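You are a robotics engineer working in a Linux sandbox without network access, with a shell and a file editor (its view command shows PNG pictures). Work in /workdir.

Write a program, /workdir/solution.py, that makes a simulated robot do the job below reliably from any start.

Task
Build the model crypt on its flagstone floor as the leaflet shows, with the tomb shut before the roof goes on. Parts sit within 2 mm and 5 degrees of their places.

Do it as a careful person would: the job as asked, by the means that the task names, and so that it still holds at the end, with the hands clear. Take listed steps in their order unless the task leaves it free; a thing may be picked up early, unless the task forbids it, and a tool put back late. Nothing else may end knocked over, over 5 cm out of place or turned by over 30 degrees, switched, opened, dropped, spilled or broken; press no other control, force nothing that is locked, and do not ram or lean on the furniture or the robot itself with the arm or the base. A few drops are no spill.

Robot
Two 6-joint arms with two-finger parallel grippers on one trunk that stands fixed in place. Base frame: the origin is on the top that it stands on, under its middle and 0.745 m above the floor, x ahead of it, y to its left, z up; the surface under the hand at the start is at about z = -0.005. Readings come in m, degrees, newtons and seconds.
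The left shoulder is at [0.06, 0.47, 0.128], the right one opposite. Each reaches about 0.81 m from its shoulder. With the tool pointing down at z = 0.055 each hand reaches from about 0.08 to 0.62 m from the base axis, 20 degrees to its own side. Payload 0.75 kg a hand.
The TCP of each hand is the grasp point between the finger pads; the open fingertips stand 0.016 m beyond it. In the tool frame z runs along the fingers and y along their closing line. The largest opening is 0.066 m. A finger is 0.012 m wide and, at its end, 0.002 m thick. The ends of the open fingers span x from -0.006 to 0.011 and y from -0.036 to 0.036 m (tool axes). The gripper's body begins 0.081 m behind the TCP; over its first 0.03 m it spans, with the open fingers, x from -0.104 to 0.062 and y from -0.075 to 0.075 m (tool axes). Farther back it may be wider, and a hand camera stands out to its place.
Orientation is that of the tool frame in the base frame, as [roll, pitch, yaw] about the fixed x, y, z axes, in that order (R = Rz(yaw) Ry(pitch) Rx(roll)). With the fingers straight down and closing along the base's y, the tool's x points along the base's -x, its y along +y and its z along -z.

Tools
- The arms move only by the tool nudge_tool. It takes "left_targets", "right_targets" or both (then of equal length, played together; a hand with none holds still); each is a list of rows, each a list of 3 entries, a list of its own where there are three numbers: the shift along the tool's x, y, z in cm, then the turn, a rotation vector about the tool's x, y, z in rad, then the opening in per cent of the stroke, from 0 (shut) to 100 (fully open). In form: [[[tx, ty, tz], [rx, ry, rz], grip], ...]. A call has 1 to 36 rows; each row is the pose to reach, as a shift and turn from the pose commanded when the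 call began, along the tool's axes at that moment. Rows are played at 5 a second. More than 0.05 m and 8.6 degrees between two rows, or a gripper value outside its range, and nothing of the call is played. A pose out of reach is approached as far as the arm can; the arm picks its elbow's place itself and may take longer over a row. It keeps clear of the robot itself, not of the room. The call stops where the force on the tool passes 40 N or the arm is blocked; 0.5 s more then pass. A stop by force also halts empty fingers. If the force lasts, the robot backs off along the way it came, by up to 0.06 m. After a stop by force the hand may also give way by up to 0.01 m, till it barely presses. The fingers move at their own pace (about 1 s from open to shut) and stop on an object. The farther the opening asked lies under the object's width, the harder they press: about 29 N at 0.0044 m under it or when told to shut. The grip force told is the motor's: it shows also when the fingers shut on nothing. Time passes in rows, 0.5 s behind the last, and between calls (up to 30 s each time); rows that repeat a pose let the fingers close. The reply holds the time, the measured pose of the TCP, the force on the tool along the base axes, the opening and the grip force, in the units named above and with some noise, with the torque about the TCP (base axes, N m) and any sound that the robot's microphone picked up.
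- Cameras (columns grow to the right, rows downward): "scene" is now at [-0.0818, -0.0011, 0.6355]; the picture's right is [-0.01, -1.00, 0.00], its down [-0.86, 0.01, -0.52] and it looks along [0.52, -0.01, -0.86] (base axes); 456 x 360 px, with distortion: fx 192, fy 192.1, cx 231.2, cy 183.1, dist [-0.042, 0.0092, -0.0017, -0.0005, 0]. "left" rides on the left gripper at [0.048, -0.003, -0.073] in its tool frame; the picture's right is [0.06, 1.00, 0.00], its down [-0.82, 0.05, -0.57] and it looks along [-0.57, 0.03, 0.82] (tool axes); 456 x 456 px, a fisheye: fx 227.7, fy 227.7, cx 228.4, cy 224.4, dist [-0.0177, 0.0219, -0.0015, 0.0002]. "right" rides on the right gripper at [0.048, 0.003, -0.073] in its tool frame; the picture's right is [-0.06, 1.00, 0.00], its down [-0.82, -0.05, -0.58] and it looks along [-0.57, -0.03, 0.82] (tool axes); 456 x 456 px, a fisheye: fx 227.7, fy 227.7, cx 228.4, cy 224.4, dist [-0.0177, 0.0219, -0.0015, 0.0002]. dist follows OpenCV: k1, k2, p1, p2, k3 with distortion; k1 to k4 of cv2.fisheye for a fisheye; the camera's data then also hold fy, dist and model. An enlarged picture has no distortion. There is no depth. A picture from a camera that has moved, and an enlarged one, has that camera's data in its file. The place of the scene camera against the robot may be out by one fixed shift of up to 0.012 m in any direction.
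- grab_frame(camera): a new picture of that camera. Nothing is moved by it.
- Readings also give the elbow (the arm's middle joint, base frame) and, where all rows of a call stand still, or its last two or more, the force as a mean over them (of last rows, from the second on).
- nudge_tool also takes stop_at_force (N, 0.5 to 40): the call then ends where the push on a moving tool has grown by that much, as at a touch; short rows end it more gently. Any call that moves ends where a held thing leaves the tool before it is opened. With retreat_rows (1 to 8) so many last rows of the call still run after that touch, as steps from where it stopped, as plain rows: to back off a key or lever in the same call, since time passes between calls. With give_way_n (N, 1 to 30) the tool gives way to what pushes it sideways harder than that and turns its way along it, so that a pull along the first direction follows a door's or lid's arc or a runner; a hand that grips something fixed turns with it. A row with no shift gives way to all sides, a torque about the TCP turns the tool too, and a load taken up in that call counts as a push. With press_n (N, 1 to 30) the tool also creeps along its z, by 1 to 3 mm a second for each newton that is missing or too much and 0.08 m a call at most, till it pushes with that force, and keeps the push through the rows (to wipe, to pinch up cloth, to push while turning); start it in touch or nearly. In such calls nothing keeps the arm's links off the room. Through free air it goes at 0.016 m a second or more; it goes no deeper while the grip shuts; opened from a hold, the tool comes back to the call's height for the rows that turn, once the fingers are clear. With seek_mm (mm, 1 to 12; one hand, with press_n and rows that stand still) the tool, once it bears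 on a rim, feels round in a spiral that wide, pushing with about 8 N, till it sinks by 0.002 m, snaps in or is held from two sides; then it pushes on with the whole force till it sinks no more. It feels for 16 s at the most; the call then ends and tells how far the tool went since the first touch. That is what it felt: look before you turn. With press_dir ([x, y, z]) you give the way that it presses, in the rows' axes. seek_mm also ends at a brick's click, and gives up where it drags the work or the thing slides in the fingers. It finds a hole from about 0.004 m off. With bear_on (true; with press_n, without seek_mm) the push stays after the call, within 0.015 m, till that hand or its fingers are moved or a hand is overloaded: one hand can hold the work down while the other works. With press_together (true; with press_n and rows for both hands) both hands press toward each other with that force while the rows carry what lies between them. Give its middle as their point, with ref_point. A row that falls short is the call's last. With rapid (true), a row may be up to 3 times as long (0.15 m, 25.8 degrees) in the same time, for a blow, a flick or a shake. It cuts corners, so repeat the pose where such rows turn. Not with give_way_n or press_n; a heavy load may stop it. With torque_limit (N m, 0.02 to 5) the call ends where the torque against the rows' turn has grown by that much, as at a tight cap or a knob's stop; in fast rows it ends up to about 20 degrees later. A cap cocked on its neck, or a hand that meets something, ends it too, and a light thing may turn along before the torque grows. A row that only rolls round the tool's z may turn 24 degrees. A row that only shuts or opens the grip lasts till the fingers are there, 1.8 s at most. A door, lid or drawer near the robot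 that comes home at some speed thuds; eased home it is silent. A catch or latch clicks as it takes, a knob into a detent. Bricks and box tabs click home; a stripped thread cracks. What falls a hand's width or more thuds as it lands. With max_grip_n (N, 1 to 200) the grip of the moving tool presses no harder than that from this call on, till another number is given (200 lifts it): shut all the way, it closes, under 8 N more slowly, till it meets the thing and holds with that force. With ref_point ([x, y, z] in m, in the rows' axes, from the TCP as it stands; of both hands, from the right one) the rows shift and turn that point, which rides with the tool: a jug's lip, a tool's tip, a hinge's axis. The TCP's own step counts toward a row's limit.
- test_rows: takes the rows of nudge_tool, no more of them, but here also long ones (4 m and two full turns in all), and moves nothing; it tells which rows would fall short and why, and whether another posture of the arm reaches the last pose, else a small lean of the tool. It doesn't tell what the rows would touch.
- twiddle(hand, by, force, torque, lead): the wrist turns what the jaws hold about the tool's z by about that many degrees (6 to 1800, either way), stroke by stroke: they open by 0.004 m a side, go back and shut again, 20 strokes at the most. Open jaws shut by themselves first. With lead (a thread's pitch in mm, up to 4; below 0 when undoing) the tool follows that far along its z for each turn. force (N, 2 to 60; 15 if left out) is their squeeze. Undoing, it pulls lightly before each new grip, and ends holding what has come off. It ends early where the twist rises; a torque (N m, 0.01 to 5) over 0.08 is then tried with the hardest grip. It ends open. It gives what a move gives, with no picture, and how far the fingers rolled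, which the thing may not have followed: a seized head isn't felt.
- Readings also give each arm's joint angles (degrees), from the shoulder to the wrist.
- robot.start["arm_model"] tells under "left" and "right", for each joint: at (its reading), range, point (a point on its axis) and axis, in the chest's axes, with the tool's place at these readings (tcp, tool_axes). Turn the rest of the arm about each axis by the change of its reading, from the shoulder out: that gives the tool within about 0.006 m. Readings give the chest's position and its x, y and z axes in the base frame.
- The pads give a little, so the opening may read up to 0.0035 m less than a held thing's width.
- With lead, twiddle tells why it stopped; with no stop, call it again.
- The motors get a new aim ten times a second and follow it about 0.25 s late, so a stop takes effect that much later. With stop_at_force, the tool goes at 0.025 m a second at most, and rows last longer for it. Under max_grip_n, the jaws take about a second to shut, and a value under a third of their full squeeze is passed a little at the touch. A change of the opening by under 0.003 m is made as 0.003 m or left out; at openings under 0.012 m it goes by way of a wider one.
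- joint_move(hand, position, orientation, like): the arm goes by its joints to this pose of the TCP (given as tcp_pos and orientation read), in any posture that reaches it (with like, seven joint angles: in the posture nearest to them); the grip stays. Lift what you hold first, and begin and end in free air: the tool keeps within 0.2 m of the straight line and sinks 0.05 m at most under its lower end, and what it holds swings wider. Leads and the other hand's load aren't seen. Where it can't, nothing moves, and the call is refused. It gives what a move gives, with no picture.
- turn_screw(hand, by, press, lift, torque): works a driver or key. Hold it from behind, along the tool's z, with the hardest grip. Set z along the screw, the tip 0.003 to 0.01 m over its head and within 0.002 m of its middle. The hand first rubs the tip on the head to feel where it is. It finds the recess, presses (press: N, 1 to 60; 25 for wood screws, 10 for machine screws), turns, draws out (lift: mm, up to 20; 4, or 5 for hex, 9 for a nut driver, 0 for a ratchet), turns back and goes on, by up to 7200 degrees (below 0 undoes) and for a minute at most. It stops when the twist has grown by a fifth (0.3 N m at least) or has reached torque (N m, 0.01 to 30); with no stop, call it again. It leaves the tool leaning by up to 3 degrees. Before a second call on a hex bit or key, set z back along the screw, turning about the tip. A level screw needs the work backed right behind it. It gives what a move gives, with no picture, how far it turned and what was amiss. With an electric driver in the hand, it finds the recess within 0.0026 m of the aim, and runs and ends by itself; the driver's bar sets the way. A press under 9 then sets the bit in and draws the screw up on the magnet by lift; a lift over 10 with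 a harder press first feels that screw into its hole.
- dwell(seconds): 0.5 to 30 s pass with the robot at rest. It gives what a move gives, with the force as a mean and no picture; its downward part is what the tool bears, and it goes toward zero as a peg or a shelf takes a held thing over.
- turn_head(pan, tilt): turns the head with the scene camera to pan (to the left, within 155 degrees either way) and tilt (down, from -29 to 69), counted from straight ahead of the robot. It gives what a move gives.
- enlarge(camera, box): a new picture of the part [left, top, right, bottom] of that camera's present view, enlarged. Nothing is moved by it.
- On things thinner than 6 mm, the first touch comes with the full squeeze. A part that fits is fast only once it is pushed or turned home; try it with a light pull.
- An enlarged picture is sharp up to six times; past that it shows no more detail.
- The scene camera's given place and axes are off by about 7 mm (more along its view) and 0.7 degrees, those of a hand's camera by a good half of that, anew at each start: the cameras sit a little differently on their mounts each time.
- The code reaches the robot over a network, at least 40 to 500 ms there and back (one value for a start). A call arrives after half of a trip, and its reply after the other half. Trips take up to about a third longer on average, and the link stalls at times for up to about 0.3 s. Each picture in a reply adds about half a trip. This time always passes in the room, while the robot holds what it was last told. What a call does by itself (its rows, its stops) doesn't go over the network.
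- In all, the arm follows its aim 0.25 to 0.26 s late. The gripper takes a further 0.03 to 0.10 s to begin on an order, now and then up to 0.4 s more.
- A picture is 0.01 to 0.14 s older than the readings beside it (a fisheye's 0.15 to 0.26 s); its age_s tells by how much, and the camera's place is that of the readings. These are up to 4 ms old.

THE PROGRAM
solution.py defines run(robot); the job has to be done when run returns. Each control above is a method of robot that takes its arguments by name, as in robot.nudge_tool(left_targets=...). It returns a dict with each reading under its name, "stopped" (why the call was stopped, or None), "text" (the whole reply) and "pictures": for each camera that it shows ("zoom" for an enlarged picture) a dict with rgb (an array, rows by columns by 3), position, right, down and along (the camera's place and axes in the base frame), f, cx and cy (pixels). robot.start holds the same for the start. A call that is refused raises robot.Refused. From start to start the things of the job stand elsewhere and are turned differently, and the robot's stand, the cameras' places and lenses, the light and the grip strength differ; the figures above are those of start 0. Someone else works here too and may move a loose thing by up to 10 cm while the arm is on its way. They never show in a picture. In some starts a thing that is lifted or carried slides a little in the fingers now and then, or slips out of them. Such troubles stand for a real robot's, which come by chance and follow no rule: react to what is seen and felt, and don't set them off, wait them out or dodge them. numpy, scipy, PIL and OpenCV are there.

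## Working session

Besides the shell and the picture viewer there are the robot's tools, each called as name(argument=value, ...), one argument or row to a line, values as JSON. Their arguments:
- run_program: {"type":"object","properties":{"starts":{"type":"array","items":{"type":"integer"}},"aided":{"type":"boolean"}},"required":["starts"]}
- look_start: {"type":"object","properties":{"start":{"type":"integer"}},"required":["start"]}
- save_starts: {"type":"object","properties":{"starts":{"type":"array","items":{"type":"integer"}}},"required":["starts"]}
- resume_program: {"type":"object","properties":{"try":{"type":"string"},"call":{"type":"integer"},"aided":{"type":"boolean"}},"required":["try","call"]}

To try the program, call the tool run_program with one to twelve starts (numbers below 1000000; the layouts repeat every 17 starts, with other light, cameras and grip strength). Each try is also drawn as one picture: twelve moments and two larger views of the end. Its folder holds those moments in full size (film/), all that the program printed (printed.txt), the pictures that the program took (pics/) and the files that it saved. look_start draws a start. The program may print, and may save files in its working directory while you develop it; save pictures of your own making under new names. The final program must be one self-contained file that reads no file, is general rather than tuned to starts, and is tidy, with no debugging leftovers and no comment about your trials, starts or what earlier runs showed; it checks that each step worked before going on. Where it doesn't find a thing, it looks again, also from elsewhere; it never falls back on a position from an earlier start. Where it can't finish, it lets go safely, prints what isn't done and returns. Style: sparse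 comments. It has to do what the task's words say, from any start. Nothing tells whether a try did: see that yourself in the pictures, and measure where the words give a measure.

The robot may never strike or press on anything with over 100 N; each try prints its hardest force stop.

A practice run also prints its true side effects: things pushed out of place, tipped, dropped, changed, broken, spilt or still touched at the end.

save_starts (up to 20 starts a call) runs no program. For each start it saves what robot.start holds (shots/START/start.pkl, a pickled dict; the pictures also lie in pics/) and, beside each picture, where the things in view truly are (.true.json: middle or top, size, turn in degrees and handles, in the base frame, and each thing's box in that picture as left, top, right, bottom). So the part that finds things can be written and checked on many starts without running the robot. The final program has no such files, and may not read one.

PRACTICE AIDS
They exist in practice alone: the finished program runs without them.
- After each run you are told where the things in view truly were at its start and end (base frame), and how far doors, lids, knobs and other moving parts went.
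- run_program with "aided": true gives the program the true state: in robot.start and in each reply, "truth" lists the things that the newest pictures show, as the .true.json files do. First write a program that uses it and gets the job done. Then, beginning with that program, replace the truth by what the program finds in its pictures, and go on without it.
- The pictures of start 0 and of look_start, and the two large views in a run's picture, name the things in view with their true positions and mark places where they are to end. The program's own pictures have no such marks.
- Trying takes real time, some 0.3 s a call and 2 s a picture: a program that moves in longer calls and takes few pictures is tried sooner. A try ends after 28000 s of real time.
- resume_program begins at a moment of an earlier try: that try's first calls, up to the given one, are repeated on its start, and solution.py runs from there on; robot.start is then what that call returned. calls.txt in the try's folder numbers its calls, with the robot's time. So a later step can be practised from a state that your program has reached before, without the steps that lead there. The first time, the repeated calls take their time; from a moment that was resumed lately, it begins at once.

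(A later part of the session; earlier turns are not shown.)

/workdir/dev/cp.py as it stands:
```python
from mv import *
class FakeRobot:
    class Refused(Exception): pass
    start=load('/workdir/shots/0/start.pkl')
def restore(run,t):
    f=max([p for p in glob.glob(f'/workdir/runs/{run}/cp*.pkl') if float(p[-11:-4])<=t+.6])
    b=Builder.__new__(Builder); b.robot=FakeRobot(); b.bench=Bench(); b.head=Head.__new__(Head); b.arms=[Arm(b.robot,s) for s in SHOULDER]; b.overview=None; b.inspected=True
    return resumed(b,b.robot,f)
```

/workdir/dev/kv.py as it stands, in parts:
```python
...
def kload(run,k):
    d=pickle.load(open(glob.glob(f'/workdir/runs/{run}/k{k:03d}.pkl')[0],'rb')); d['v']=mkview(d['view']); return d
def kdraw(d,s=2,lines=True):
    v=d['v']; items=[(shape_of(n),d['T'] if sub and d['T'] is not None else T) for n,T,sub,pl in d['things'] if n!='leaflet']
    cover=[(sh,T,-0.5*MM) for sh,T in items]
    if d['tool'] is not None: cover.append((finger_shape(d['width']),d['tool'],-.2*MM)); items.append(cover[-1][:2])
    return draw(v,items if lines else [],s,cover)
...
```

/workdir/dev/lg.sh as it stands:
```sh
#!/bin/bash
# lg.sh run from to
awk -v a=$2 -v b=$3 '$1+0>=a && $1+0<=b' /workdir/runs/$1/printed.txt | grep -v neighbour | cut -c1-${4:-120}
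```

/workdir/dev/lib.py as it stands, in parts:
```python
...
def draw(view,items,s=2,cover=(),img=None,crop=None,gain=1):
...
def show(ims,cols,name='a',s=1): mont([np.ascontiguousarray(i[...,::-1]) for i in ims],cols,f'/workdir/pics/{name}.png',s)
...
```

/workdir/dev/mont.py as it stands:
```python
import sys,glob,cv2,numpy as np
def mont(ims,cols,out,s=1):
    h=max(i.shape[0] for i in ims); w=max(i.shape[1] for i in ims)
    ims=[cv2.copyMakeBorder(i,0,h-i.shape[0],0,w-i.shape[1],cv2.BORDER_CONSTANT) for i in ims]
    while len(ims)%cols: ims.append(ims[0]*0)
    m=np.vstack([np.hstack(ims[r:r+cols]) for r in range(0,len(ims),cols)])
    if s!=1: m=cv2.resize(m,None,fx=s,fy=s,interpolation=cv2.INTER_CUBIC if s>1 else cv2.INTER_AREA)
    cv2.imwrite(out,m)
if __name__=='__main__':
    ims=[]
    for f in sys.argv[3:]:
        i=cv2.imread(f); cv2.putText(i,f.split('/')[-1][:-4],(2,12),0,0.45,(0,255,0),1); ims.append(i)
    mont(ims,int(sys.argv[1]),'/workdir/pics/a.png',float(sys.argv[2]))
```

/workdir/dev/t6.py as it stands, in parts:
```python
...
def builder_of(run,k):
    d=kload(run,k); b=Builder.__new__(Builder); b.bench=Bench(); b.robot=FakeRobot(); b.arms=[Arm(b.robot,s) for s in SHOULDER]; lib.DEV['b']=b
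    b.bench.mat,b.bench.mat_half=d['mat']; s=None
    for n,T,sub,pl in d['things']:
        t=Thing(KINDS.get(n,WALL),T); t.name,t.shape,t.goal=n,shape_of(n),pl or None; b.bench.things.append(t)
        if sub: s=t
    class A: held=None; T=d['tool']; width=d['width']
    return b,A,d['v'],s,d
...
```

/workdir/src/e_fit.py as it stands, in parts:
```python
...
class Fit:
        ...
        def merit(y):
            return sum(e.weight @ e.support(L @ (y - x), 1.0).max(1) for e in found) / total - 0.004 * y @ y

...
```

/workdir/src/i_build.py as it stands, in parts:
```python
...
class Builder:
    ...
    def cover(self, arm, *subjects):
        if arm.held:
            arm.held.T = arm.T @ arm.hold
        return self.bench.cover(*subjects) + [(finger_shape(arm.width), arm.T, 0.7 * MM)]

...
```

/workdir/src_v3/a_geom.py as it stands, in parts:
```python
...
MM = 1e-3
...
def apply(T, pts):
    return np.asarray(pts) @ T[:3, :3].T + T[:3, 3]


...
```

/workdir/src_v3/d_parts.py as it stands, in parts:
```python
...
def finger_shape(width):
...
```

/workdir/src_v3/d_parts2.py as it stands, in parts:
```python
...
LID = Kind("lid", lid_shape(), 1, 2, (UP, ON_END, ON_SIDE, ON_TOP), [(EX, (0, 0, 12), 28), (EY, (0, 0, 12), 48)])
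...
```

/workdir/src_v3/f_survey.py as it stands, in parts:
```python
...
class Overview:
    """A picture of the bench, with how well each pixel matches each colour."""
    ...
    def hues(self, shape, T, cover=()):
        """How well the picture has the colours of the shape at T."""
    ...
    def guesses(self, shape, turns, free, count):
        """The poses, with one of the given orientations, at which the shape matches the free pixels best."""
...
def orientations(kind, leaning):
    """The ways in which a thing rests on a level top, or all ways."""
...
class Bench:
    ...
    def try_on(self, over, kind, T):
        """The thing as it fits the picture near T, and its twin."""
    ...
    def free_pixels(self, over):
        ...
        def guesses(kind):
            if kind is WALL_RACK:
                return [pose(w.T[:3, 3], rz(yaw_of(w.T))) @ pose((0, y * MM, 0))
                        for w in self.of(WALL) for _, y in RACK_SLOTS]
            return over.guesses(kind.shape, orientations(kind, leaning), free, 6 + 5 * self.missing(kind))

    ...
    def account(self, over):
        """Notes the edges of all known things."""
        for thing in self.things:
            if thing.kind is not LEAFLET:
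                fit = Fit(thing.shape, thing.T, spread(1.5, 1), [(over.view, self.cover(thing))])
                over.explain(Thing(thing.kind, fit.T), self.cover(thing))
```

resume_program(
  try="027_start123",
  call=485,
  aided=true,
)

```text
start 123: the program ran to its end; ended at 773 s after 5 calls; force stops 0; side effects: crypt wall5 is still touched; picture: runs/030_start123/film.png
truly, at the start (base frame, m): crypt floor middle [0.407, 0.009, 0.007], turned -99.0 degrees; crypt pillar middle [0.179, 0.167, 0.025], turned -97.0 degrees; crypt pillar middle [0.144, 0.237, 0.0], turned -112.0 degrees; crypt pillar middle [0.225, -0.026, 0.034], turned -155.0 degrees; crypt pillar middle [0.152, 0.104, 0.0], turned 64.0 degrees; crypt pillar middle [0.246, 0.001, 0.009], turned 62.0 degrees; crypt pillar middle [0.214, 0.091, 0.009], turned -14.0 degrees; plain wall middle [0.47, 0.22, 0.032], turned -86.0 degrees; window wall middle [0.368, -0.217, 0.032], turned -86.0 degrees; window wall middle [0.42, 0.217, 0.032], turned -86.0 degrees; plain wall middle [0.318, -0.22, 0.032], turned -86.0 degrees; barred wall middle [0.37, 0.214, 0.032], turned -86.0 degrees; door wall middle [0.268, -0.224, 0.032], turned -86.0 degrees; stone tomb middle [0.322, 0.371, 0.009], turned -3.0 degrees; tomb lid middle [0.417, 0.325, 0.009], turned -19.0 degrees; stone well middle [0.046, 0.26, 0.001], turned -21.0 degrees
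truly, at the end (base frame, m): crypt floor middle [0.407, 0.009, 0.007], turned -99.0 degrees; crypt pillar middle [0.464, 0.081, 0.042], turned -9.0 degrees; crypt pillar middle [0.451, 0.002, 0.042], turned 81.0 degrees; crypt pillar middle [0.36, -0.065, 0.042], turned -99.0 degrees; crypt pillar middle [0.439, -0.077, 0.042], turned 169.0 degrees; crypt pillar middle [0.372, 0.014, 0.042], turned -7.0 degrees; crypt pillar middle [0.384, 0.094, 0.042], turned 81.0 degrees; plain wall middle [0.457, 0.041, 0.042], turned 81.0 degrees; window wall middle [0.445, -0.037, 0.042], turned 81.0 degrees; window wall middle [0.424, 0.088, 0.042], turned -9.0 degrees; plain wall middle [0.399, -0.071, 0.042], turned 172.0 degrees; barred wall middle [0.378, 0.054, 0.042], turned -99.0 degrees; door wall middle [0.366, -0.025, 0.042], turned 81.0 degrees; stone tomb middle [0.418, 0.047, 0.021], turned 81.0 degrees; tomb lid middle [0.421, 0.072, 0.03], turned -99.0 degrees; stone well middle [0.406, -0.032, 0.022], turned 156.0 degrees
, ('t pillar', [0.007, 0.078], 0), ('ain wall', [0.015, 0.069], 0), ('dow wall', [0.015, 0.069], 0), ('dow wall', [0.015, 0.069], 0), ('ain wall', [0.015, 0.069], 0), ('red wall', [0.015, 0.069], 0), ('oor wall', [0.015, 0.069], 0), ('one tomb', [0.011, 0.031], 0), ('tomb lid', [0.013, 0.046], 111), ('one well', [0.011, 0.033], 0)]
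[0.3699, -0.0377, 0.073] [5.2, 4.6, 8.4] 0.009 28.7 []
[0.3699, -0.0376, 0.073] [4.8, 4.1, 8.3] 0.009 29.5 []
[0.3699, -0.0376, 0.073] [5.2, 4.6, 9.5] 0.009 28.5 []
```

```bash
cd /workdir; cat src/*.py > solution.py; cat runs/030_start123/printed.txt | cut -c1-700 | grep -v '^ *$'
```

```text
start [('pt floor', [-0.001, 0.015], 0), ('t pillar', [0.007, 0.078], 0), ('t pillar', [0.007, 0.078], 0), ('t pillar', [0.007, 0.078], 0), ('t pillar', [0.007, 0.078], 0), ('t pillar', [0.007, 0.078], 0), ('t pillar', [0.007, 0.078], 0), ('ain wall', [0.015, 0.069], 0), ('dow wall', [0.015, 0.069], 0), ('dow wall', [0.015, 0.069], 0), ('ain wall', [0.015, 0.069], 0), ('red wall', [0.015, 0.069], 0), ('oor wall', [0.015, 0.069], 0), ('one tomb', [0.011, 0.031], 0), ('tomb lid', [0.025, 0.044], 0), ('one well', [0.011, 0.033], 0)]
0 [('pt floor', [-0.001, 0.015], 0), ('t pillar', [0.007, 0.078], 0), ('t pillar', [0.007, 0.078], 0), ('t pillar', [0.007, 0.078], 0), ('t pillar', [0.007, 0.078], 0), ('t pillar', [0.007, 0.078], 0), ('t pillar', [0.007, 0.078], 0), ('ain wall', [0.015, 0.069], 0), ('dow wall', [0.015, 0.069], 0), ('dow wall', [0.015, 0.069], 0), ('ain wall', [0.015, 0.069], 0), ('red wall', [0.015, 0.069], 0), ('oor wall', [0.015, 0.069], 0), ('one tomb', [0.011, 0.039], 14), ('tomb lid', [0.024, 0.066], 50), ('one well', [0.011, 0.033], 0)]
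1 [('pt floor', [-0.001, 0.015], 0), ('t pillar', [0.007, 0.078], 0), ('t pillar', [0.007, 0.078], 0), ('t pillar', [0.007, 0.078], 0), ('t pillar', [0.007, 0.078], 0), ('t pillar', [0.007, 0.078], 0), ('t pillar', [0.007, 0.078], 0), ('ain wall', [0.015, 0.069], 0), ('dow wall', [0.015, 0.069], 0), ('dow wall', [0.015, 0.069], 0), ('ain wall', [0.015, 0.069], 0), ('red wall', [0.015, 0.069], 0), ('oor wall', [0.015, 0.069], 0), ('one tomb', [0.011, 0.031], 0), ('tomb lid', [0.013, 0.046], 111), ('one well', [0.011, 0.033], 0)]
[0.3699, -0.0377, 0.073] [5.2, 4.6, 8.4] 0.009 28.7 []
[0.3699, -0.0376, 0.073] [4.8, 4.1, 8.3] 0.009 29.5 []
[0.3699, -0.0376, 0.073] [5.2, 4.6, 9.5] 0.009 28.5 []
```

```bash
cd /workdir; dev/lg.sh 027_start119 195 260 130 | head -20; echo; dev/lg.sh 027_start128 170 420 130 | grep -v -E "hunt|seated (tomb|well)|crypt" | head -50
```

```text
195 identify lid 0.65 0.65 1.00 [0.6 1.5 -0.7 -0.2 1.1 0.1] k17
198   down 0 0.70 [0.6 0.7 0.6 -0.1 -0.1 0.2] [0.5 0.6 -1.3 0.1 0.2 -0.1]
200   hover 1 [0.3 0.0 -2.1] [-0.1 0.0 1.0 -0.1 -0.0 0.0]
201   grip 26.90 [-1.0 -0.3 -1.8 -0.0 -0.2 -0.1]
207 MISHAP lid [412.0 -17.7 94.5]
218 recheck floor 0.65 [-0.1 -0.1 -0.3 -0.0 -0.0 0.0]
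218 survey k18 {'lid': 1} []
230 hunt [413.4 42.2 20.0] k19 {'lid': 1} 0.51
236 hunt [480.0 0.0 4.0] k20 {'lid': 1} 0.51
242 hunt [310.0 0.0 4.0] k21 {'lid': 1} 0.51
253 hunt [480.0 -190.0 4.0] k22 {'lid': 1} 0.51
257 hunt [310.0 -190.0 4.0] k23 {'lid': 1} 0.51

179 INSPECT [] k10
179 LEG left well to [40.0 0.0 -4.0] 0.73 [40.1 49.9]
184 identify well 0.60 0.62 1.00 [-2.7 -0.2 -0.7 0.3 0.2 -0.1] k11
188   down 0 0.54 [-0.4 0.4 0.4 0.2 0.5 0.1] [0.7 0.0 -0.1 -0.1 -0.4 0.0]
190   grip 30.60 [1.2 0.5 0.4 -0.2 0.9 -0.3]
198   side right 0.71 0.61 [5.6 0.3 1.4 -0.2 -0.3 0.1]
198   hold 0.67 [67.5 67.6 67.6] 0.91 [0.3 0.2 -1.1 -0.8 -0.4 -0.1] k12 k13
204   hover 4 [0.2 0.4 -0.8] [0.1 0.1 1.3 0.2 -0.2 -0.1]
206   side right 0.28 0.61 [5.8 0.4 0.9 -0.2 -0.3 0.1]
206   hold 0.64 [64.0 64.0 64.0] 0.69 [-0.0 -0.0 -0.0 -0.2 -0.0 -0.2] k14 k15
206   seat 0.22 0.15 [-0.4 0.6 0.2 -0.2 0.1 -0.0]
208   lower -3.50 [-0.1 -0.1 -0.2 -0.2 -0.0 0.3]
208 INSERTED well 1
213 LEG left lid to [-40.0 0.0 9.0] 0.82 [9.1 10.0]
219 identify lid 0.60 0.60 1.00 [-1.5 0.6 -2.2 -1.8 0.6 -0.2] k17
222   down 0 0.61 [0.2 -0.2 0.3 -0.1 0.1 0.0] [0.0 0.0 0.1 0.2 -0.1 0.0]
225   grip 26.80 [-0.1 -0.3 -0.2 0.3 0.3 0.0]
228 MISHAP lid [403.4 216.0 98.3]
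239 recheck floor 0.72 [-0.4 -0.7 0.3 -0.1 -0.2 0.1]
239 survey k18 {'lid': 1} []
260 INSPECT [] k20
260 LEG left lid to None 7.76 [13.0 10.0]
266 identify lid 0.44 0.49 0.51 [-7.3 -13.2 -7.0 2.6 -2.9 1.9] k21
266 LEG left lid to None 12.09 [20.0 20.0]
273 identify lid 0.44 0.46 0.72 [-0.3 1.0 9.8 -0.0 -0.1 -0.1] k22
289 recheck floor 0.71 [0.6 -0.4 0.3 -0.0 -0.2 0.0]
289 gone lid 0.19 0.39
289 survey k23 {'lid': 1} []
306 LEG left lid to None 8.66 [17.6 20.0]
319 identify lid 0.34 0.41 1.00 [-0.4 5.7 -2.9 -3.8 -22.3 -0.8] k25
319 LEG left lid to None 9.25 [15.1 40.0]
334 identify lid 0.42 0.42 1.00 [-4.0 7.5 2.4 2.4 24.7 -0.8] k26
334 LEG left lid to None 9.80 [19.8 20.0]
348 identify lid 0.38 0.41 1.00 [2.4 -5.8 -13.3 0.0 -0.3 -0.2] k27
348 LEG left lid to None 12.79 [19.5 20.0]
355 identify lid 0.32 0.39 1.00 [0.3 -1.0 1.0 1.9 8.0 -0.9] k28
355 LEG left lid to None 13.25 [17.7 10.0]
370 identify lid 0.36 0.61 0.15 [-16.8 -2.9 -5.6 -1.5 -9.1 1.1] k29
378 recheck floor 0.71 [-0.0 -0.0 0.1 -0.0 -0.2 -0.0]
378 gone lid 0.00 0.00
378 survey k30 {'lid': 1} []
```

```bash
cd /workdir/dev; rm -f ../pics/a.png; cat lib.py | head -70; python3 - <<'E'
from kv import *
ims=[kdraw(kload('027_start119',19),1.3,False),kdraw(kload('027_start119',20),1.3,False)]
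ims+=[kdraw(kload('027_start128',k),1.3,l) for k,l in((21,0),(21,1),(25,0),(25,1))]
show(ims,3)
E
```

```text
import os; os.environ["OMP_NUM_THREADS"]=os.environ["OPENBLAS_NUM_THREADS"]="1"
import glob,pickle,sys,time
for _f in sorted(glob.glob('/workdir/src/*.py')): exec(compile(open(_f).read(),_f,'exec'))
np.set_printoptions(linewidth=200,suppress=True,precision=2)
from mont import mont
def load(p): return pickle.load(open(glob.glob(p)[0],'rb'))
def save(rgb,name='a',s=1):
    if s!=1: rgb=cv2.resize(rgb,None,fx=s,fy=s,interpolation=cv2.INTER_CUBIC if s>1 else cv2.INTER_AREA)
    cv2.imwrite(f'/workdir/pics/{name}.png',rgb[...,::-1] if rgb.ndim==3 else rgb)
def draw(view,items,s=2,cover=(),img=None,crop=None,gain=1):
    im=cv2.resize(np.clip(view.rgb*float(gain),0,255).astype(np.uint8),None,fx=s,fy=s,interpolation=cv2.INTER_CUBIC) if img is None else img
    allp=[]
    for k,(sh,T) in enumerate(items):
        eye=view.T[:3,3]
        m=sh.seen(apply(inv(T),eye),2.5*norm(T[:3,3]-eye)/view.f); pts=apply(T,m[:,:3])
        for o,P,g in cover: pts=pts[~o.hides(apply(inv(P),eye),apply(inv(P),pts),g)]
        uv=(view.project(pts)+.5)*s-.5; allp.append(uv)
        for u,v in uv.round().astype(int):
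            if 0<=u<im.shape[1] and 0<=v<im.shape[0]: im[v:v+2,u:u+2]=[(255,0,0),(0,255,0),(255,0,255),(255,255,0)][k%4]
    if crop:
        p=np.concatenate(allp); c=((p.min(0)+p.max(0))/2-crop/2).astype(int); c=np.clip(c,0,np.maximum(np.array(im.shape[1::-1])-crop,0))
        im=im[c[1]:c[1]+crop,c[0]:c[0]+crop]
    return np.ascontiguousarray(im)
def show(ims,cols,name='a',s=1): mont([np.ascontiguousarray(i[...,::-1]) for i in ims],cols,f'/workdir/pics/{name}.png',s)
def rd(r,h): return pose(r[h+'_tcp_pos'],Rotation.from_euler('xyz',r[h+'_orientation'],degrees=True).as_matrix())
def bundle(build,par,free,obs,iters=(3,2,1.5,1,1,.8),prior=1.5):
    """obs: list of [T,L,sights]; estimates par[free]."""
    import copy
    p0=dict(par)
    for blur in iters:
        sh=build(**par); alts=[build(**dict(par,**{k:par[k]+0.01})) for k in free]
        E0=np.array(sh.edges); H=np.eye(len(free))/prior**2; b=np.array([p0[k]-par[k] for k in free])/prior**2; back=[]
        for o in obs:
            T,L,sights=o; A=0; B=0
            for v,cover in sights:
                e=Edges(v,sh,T,int(3*blur+2),cover,3000)
                if e.n<8: continue
                P=e.marks[:,:3]; d=E0[:,3:6]-E0[:,:3]; t=np.clip(np.einsum('nek,ek->ne',P[:,None]-E0[:,:3],d)/np.sum(d*d,1),0,1)
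                i=norm(E0[:,:3]+t[...,None]*d-P[:,None]).argmin(1); t=t[np.arange(e.n),i][:,None]
                Jp=np.array([np.sum((((np.array(a.edges)-E0)[i,:3]*(1-t)+(np.array(a.edges)-E0)[i,3:6]*t)@T[:3,:3].T)*e.J[:,:3],1)/0.01 for a in alts]).T
                e.J=np.c_[e.J@L,Jp]; h,g=e.equations(np.zeros(e.J.shape[1]),blur); A=A+h/(2*blur)**2; B=B+g/(2*blur)**2
            n=L.shape[1]; K=np.linalg.inv(A[:n,:n]+np.eye(n))
            H+=A[n:,n:]-A[n:,:n]@K@A[:n,n:]; b+=B[n:]-A[n:,:n]@K@B[:n]; back.append((K,A[:n,n:],B[:n]))
        dp=np.linalg.solve(H,b)
        for k,d in zip(free,dp): par[k]+=d
        for o,(K,C,B) in zip(obs,back): o[0]=moved(o[0],o[1]@K@(B-C@dp))
    sd=np.sqrt(np.diag(np.linalg.inv(H)))
    print(' '.join('%s=%.2f(%.2f)'%(k,par[k],s) for k,s in zip(free,sd)))
    return build(**par)
def mkview(d):
    v=View(dict(rgb=d['rgb'],f=d['f'],cx=d['c'][0],cy=d['c'][1],position=d['T'][:3,3],right=d['T'][:3,0],down=d['T'][:3,1],along=d['T'][:3,2])); v.q=d.get('q'); return v
U=np.r_[[MM]*3,[DEG]*3]
```

View /workdir/pics/a.png

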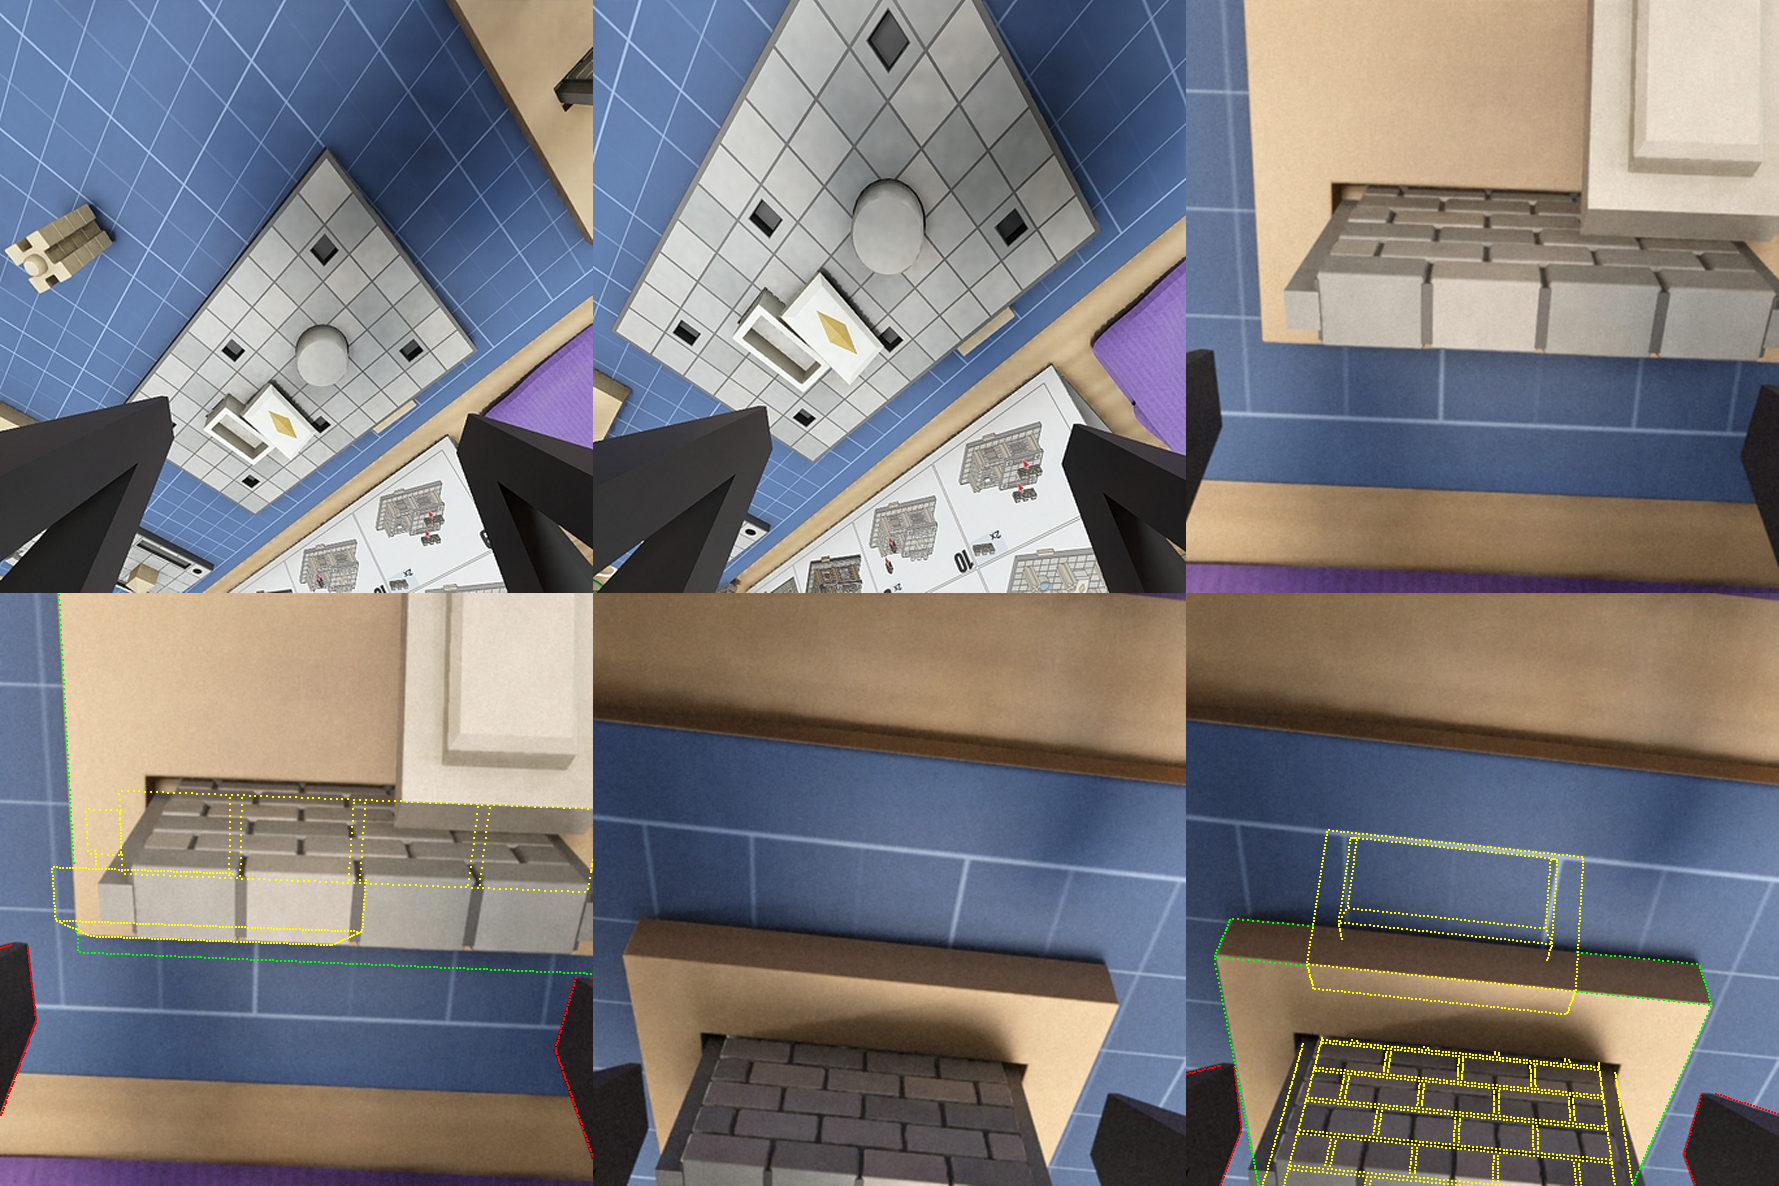

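```bash
cd /workdir/dev; cat t6.py | head -40; cat d1.py; grep -B6 -A3 "left the tool" ../runs/0{19,20,23}*/printed.txt | cut -c1-150 | sed 's/.*runs.//' | head -40
```

```text
from cp import *
from kv import *
import lib
lib.keep=lambda *a: ''
def builder_of(run,k):
    d=kload(run,k); b=Builder.__new__(Builder); b.bench=Bench(); b.robot=FakeRobot(); b.arms=[Arm(b.robot,s) for s in SHOULDER]; lib.DEV['b']=b
    b.bench.mat,b.bench.mat_half=d['mat']; s=None
    for n,T,sub,pl in d['things']:
        t=Thing(KINDS.get(n,WALL),T); t.name,t.shape,t.goal=n,shape_of(n),pl or None; b.bench.things.append(t)
        if sub: s=t
    class A: held=None; T=d['tool']; width=d['width']
    return b,A,d['v'],s,d
if __name__=='__main__':
  for run in sys.argv[1:]:
    for l in open(f'/workdir/runs/{run}/printed.txt'):
        if ' identify ' in l and float(l.split('[')[0].split()[-3])<.5:
            print('OLD',l.strip()); b,A,v,s,d=builder_of(run,int(l.split()[-1][1:])); t0=time.time()
            try: b.identify(A,v,s)
            except Trouble as e: print(e)
from lib import *
from multiprocessing import Pool
cv2.setNumThreads(1)
def one(d):
    t0=time.time(); b=Bench(); o=Overview(View(d['pic'])); b.set_up(o); t1=time.time()
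    b.look_for_missing(o); t2=t3=time.time(); rest=[]; KINDS=(FLOOR,LEAFLET,PILLAR_RACK,WALL_RACK)+PARTS
    t=d['truth'][0]; C=b.things[0].T@inv(pose(t['centre'],rz(t['yaw']*DEG))@pose([0,.005,.008]))
    e=np.array([min((x.middle-apply(C,t['centre']) for x in b.things),key=norm)/MM for t in d['truth'][1:]])
    print(d['name'],len(b.things),'t %.0f %.0f %.0f %.0f'%(t1-t0,t2-t1,t3-t2,time.time()-t3),' '.join('%s%.0f'%(k.name[:3],100*min([x.score for x in b.of(k)]+[9]) if len(b.of(k))==k.count else -1) for k in KINDS[1:]),'|',[(x.name[:4],round(float(x.score),2)) for x in rest],np.abs(e).max(0).round(1),''.join(w.name[0] if w.T[2,2]>0 else w.name[0].upper() for w in sorted(b.of(WALL),key=lambda w:w.T[0,3]+np.sign(w.T[1,3]))),[(delta(np.eye(4),inv(b.mat)@x.T)/U)[[0,1,5]].round() for x in b.of(LEAFLET)],flush=True)
    low=[]; allth=list(b.things); b.things.remove(b.of(LEAFLET)[0])
    for x in b.things:
        if x.score<(.42 if x.kind is WALL else .5):
            im=draw(o.view,[(x.shape,x.T)],2,crop=300); cv2.putText(im,'%s %.2f'%(d['name'],x.score),(3,20),0,.6,(255,255,0),2); low.append(im)
    return draw(o.view,[(x.shape,x.T) for x in b.things],1)[-1100:-200],(o.view.T,b.mat,b.mat_half,[(x.name,x.T) for x in allth]),low
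D=[d for d in load('ov.pkl') if not sys.argv[1:] or d['name'] in sys.argv[1:]]
R=Pool(2).map(one,D,1)
if len(R)>10: pickle.dump({d['name']:r[1] for d,r in zip(D,R)},open('det.pkl','wb')); show(sum([r[2] for r in R],[])[:24],6)
else: show([r[0] for r in R],1)
020_start112/printed.txt-1228   crypt 0.65 700 [-0.3 -0.4 0.2 -0.1 0.0 -0.0]
020_start112/printed.txt-1228   seated window wall 0.65 0.65 0.53 [0.6 0.1 0.4] 0.23
020_start112/printed.txt-1228 LEG right window wall to [-80.0 0.0 0.0] 0.91 [29.7 30.4]
020_start112/printed.txt-1238 identify window wall 0.65 0.64 1.00 [-1.9 -0.5 0.0 -0.2 1.0 -0.6] k130
020_start112/printed.txt-1242   down 0 0.57 [-0.2 -0.2 -0.0 0.0 0.0 0.2] [-0.8 0.9 -0.2 0.2 0.2 -0.1]
020_start112/printed.txt-1244   grip 9.20 [1.1 -0.7 0.4 0.3 0.2 -0.1]
020_start112/printed.txt:Looking again: the arm stopped: stopped in row 5 (right hand): the held thing left the tool; the commanded pose is no
020_start112/printed.txt-The window wall slipped out.
020_start112/printed.txt-1255 recheck floor 0.64 [1.2 0.3 0.1 -0.2 0.4 -0.1]
020_start112/printed.txt-1255 survey k131 {} []
--
023_start109/printed.txt-438 LEG left pillar to None 4.83 [12.9 10.0]
023_start109/printed.txt-450 identify pillar 0.52 0.56 1.00 [0.1 -1.4 -4.4 -7.7 7.1 0.2] k66
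023_start109/printed.txt-450 LEG right pillar to None 4.24 [9.7 10.0]
023_start109/printed.txt-472 identify pillar 0.59 0.59 1.00 [-0.8 0.0 -0.6 -0.2 0.2 -0.4] k67
023_start109/printed.txt-476   down 0 0.47 [-0.1 -0.1 -0.1 -0.0 0.3 0.2] [0.6 -0.3 -0.0 0.2 -0.4 -0.2]
023_start109/printed.txt-478   grip 19.10 [-0.8 0.4 0.1 -0.6 -0.5 -0.3]
023_start109/printed.txt:Looking again: the arm stopped: stopped in row 32 (right hand): the held thing left the tool; the commanded pose is n
023_start109/printed.txt-The pillar slipped out.
023_start109/printed.txt-496 recheck floor 0.67 [0.4 0.0 0.5 0.1 -0.0 0.0]
023_start109/printed.txt-496 survey k68 {} []
```

```bash
cd /workdir; grep -c -E "left the tool" runs/0{15,16,17,18,19,20,21,22,23,24,25,27}*/printed.txt | grep -v ':0'; python3 - <<'E'
import glob,re
for f in sorted(glob.glob('/workdir/runs/0[12]*/printed.txt')):
    if int(f.split('/')[-2][:3])<18: continue
    leg='';out=[];n=0
    for l in open(f):
        if ' LEG ' in l: leg=l.split(' to ')[0].split('LEG')[1]; n=0
        m=re.match(r'(\d+)   hold ([\d.]+) .*\[([^\]]*)\] k',l)
        if m:
            n+=1
            d=list(map(float,m.group(3).split()))
            if len(d)==6 and (max(map(abs,d[:3]))>3 or max(map(abs,d[3:]))>4.5): out.append((m.group(1),leg,n,d))
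    print(f.split('/')[-2],len(out)); [print('    ',*o) for o in out[:6]]
E
```

```text
runs/016_start102/printed.txt:1
runs/020_start112/printed.txt:1
runs/023_start109/printed.txt:1
018_start102 5
     636  left door wall 3 [-1.6, -0.3, -3.4, 0.4, 1.0, 0.0]
     638  left door wall 4 [4.6, -0.3, -5.0, 0.4, 9.2, -0.2]
     643  left door wall 6 [-4.6, 0.3, -0.9, -0.1, -0.2, 0.2]
     654  left door wall 8 [-43.6, 0.0, 25.9, 0.1, -76.4, -0.3]
     680  left door wall 9 [48.8, -0.1, -28.2, -0.1, 78.4, 0.0]
018_start103 6
     568  left barred wall 3 [-3.2, -0.1, 2.3, 0.0, -2.4, 0.0]
     573  left barred wall 4 [4.0, 0.1, -3.9, 0.1, 2.0, 0.1]
     597  left door wall 1 [1.0, -0.8, 3.5, 0.7, 3.5, -0.5]
     605  left door wall 3 [-3.2, 0.8, -3.7, -0.8, -4.2, -0.1]
     607  left door wall 4 [5.2, 0.0, -2.5, -0.1, 11.9, -0.0]
     612  left door wall 5 [6.6, -0.3, -7.7, 0.3, 14.1, -0.3]
019_start104 0
019_start105 0
020_start112 6
     365  left pillar 2 [3.0, -0.4, -1.1, 0.6, 5.9, -0.3]
     403  left pillar 2 [4.0, -0.3, -4.0, 0.3, 6.3, -0.1]
     522  left pillar 1 [-3.2, 1.7, -27.5, -1.6, -50.4, -1.5]
     550  left pillar 2 [9.3, 0.2, 42.5, 0.4, 63.8, 0.1]
     865  right pillar 1 [2.0, 0.2, -3.3, -0.2, 5.2, 0.3]
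     1608  right battlement 2 [-1.6, 0.0, -1.2, -0.1, -4.8, -0.1]
020_start114 0
020_start115 0
020_start116 0
021_start114 0
022_start114 0
023_start106 0
023_start107 1
     499  right window wall 1 [3.6, 0.6, -4.2, -0.5, 2.4, 0.6]
023_start108 0
023_start109 0
023_start114 0
024_start107 0
025_start107 1
     412  left plain wall 1 [0.3, -0.2, -3.3, 0.2, 0.2, -0.2]
025_start110 1
     635  left window wall 2 [-5.9, 0.8, -1.1, -0.8, -7.3, -0.4]
025_start111 0
025_start113 1
     260  left pillar 1 [-24.3, -0.4, 20.4, 0.8, -29.6, 0.8]
025_start117 1
     595  left plain wall 1 [-3.6, 2.2, -1.4, -2.3, -2.7, -0.1]
025_start118 0
026_start110 0
027_start119 0
027_start123 0
027_start128 0
027_start130 0
028_start123 0
029_start123 0
```

```bash
cd /workdir/dev; cat > d2.py <<'E'
from t6 import *
def setup(run,k,ks=None):
    b,A,v,s,d=builder_of(run,k)
    o=Overview(v,Overview(kload(run,ks)['v']),[(finger_shape(A.width),A.T)]) if ks else Overview(v)
    return b,A,o
def cands(b,o,kind,n=6):
    B=b.bench; B.account(o); free=B.free_pixels(o); R=[]
    for leaning in (False,True):
        G=o.guesses(kind.shape,orientations(kind,leaning),free,11)
        print('guesses',[tuple((apply(T,kind.shape.middle)[:2]/MM).round().astype(int).tolist()) for T in G])
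        for T in G:
            for t,f in B.try_on(o,kind,T): R.append((o.merit(t,f,B.cover()),f.score,o.hues(t.shape,t.T,B.cover()),f.share,t))
    R.sort(key=lambda r:-r[0]); ims=[]
    for r in R[:n]:
        print(np.round(r[:4],2),r[4].middle/MM); ims.append(draw(o.view,[(r[4].shape,r[4].T)],3,crop=300))
    return ims
if __name__=='__main__':
    ims=[]
    for run,k,ks in [('027_start119',18,0),('027_start119',19,18),('027_start119',20,18),('027_start128',18,0),('027_start128',19,18)]:
        b,A,o=setup(run,k,ks); b.bench.things=[t for t in b.bench.things if t.kind is not LID]
        print(run,k); ims+=cands(b,o,LID,5)
    show(ims,5)
E
rm -f ../pics/a.png; timeout 500 python3 d2.py
```

```text
027_start119 18
guesses [(442, 11), (436, 11), (226, -413), (612, -744), (226, -427), (616, -744), (616, -744), (577, -790), (230, -403), (262, -406), (577, -795)]
guesses [(228, -415), (580, -790), (583, -807), (220, -420), (226, -420), (232, -391), (624, 798), (580, -794), (220, -391), (226, -427), (583, -793)]
[0.27 0.3  1.   1.  ] [623.01 795.4   17.86]
[0.24 0.3  0.88 1.  ] [ 224.94 -413.12   19.36]
[0.23 0.27 0.97 0.87] [ 576.57 -803.29   19.67]
[0.2  0.34 0.59 1.  ] [ 265.99 -409.93   10.49]
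[0.19 0.22 0.97 0.99] [ 572.68 -782.6    21.68]
027_start119 19
guesses [(428, 6), (428, 4), (422, -6), (428, 13), (416, -5), (431, 126), (424, 19), (420, 39), (430, 65), (423, 33), (415, 126)]
guesses [(430, 8), (428, 11), (432, 8), (420, 14), (420, 29), (431, 28), (440, 7), (418, 10), (425, 27), (416, 8), (447, -10)]
[0.3  0.39 0.98 0.9 ] [427.77  24.28  47.59]
[0.28 0.41 0.97 1.  ] [416.4   23.42  43.75]
[0.27 0.46 1.   1.  ] [425.76  12.62  30.5 ]
[0.23 0.43 0.78 1.  ] [416.36  20.28  35.75]
[0.23 0.35 1.   1.  ] [406.08  24.78  44.88]
027_start119 20
guesses [(429, 6), (605, 91), (424, 11), (608, 91), (436, 14), (422, 37), (423, 29), (597, 77), (616, 83), (621, 88), (412, -1)]
guesses [(428, 8), (429, 6), (428, 11), (421, 25), (427, 25), (450, -10), (440, 7), (429, 29), (413, 12), (522, 107), (404, -7)]
[0.31 0.42 1.   1.  ] [425.33  12.29  30.78]
[0.27 0.41 1.   1.  ] [426.1   12.95  33.67]
[0.2  0.39 0.8  0.97] [420.82  34.17  35.79]
[0.19 0.44 0.7  0.97] [423.5   35.1   35.53]
[0.19 0.4  0.65 1.  ] [426.15  17.41  33.93]
027_start128 18
guesses [(185, -398), (-17, 54), (180, -414), (-15, 54), (180, -395), (178, -386), (174, -414), (219, -394), (-18, 58), (169, -398), (229, 497)]
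guesses [(174, -408), (602, 739), (562, 740), (169, -408), (180, -411), (232, 592), (599, 740), (618, -777), (562, 740), (615, 736), (648, -789)]
[0.31 0.33 1.   1.  ] [568.31 750.2   12.47]
[0.31 0.34 1.   1.  ] [565.53 745.54  15.9 ]
[0.3  0.33 1.   1.  ] [ 653.12 -792.62   12.36]
[0.29 0.32 1.   1.  ] [605.59 743.42  15.89]
[0.29 0.33 0.93 0.9 ] [-13.13  55.63   9.38]
027_start128 19
guesses [(578, 79), (564, 79), (445, 267), (442, 269), (436, 272), (434, 274), (445, 260), (565, 75), (450, 270), (585, 71), (633, 58)]
guesses [(499, 251), (499, 257), (492, 222), (492, 229), (499, 244), (498, 235), (499, 257), (490, 248), (554, 68), (518, 232), (519, 248)]
[0.44 0.54 1.   0.7 ] [495.82 234.69  19.74]
[0.43 0.51 1.   0.61] [496.7  250.66  19.66]
[0.42 0.49 1.   0.6 ] [490.85 246.54  31.27]
[0.41 0.68 1.   0.3 ] [479.64 250.87  32.3 ]
[0.39 0.44 1.   0.63] [491.   258.43  31.41]
```

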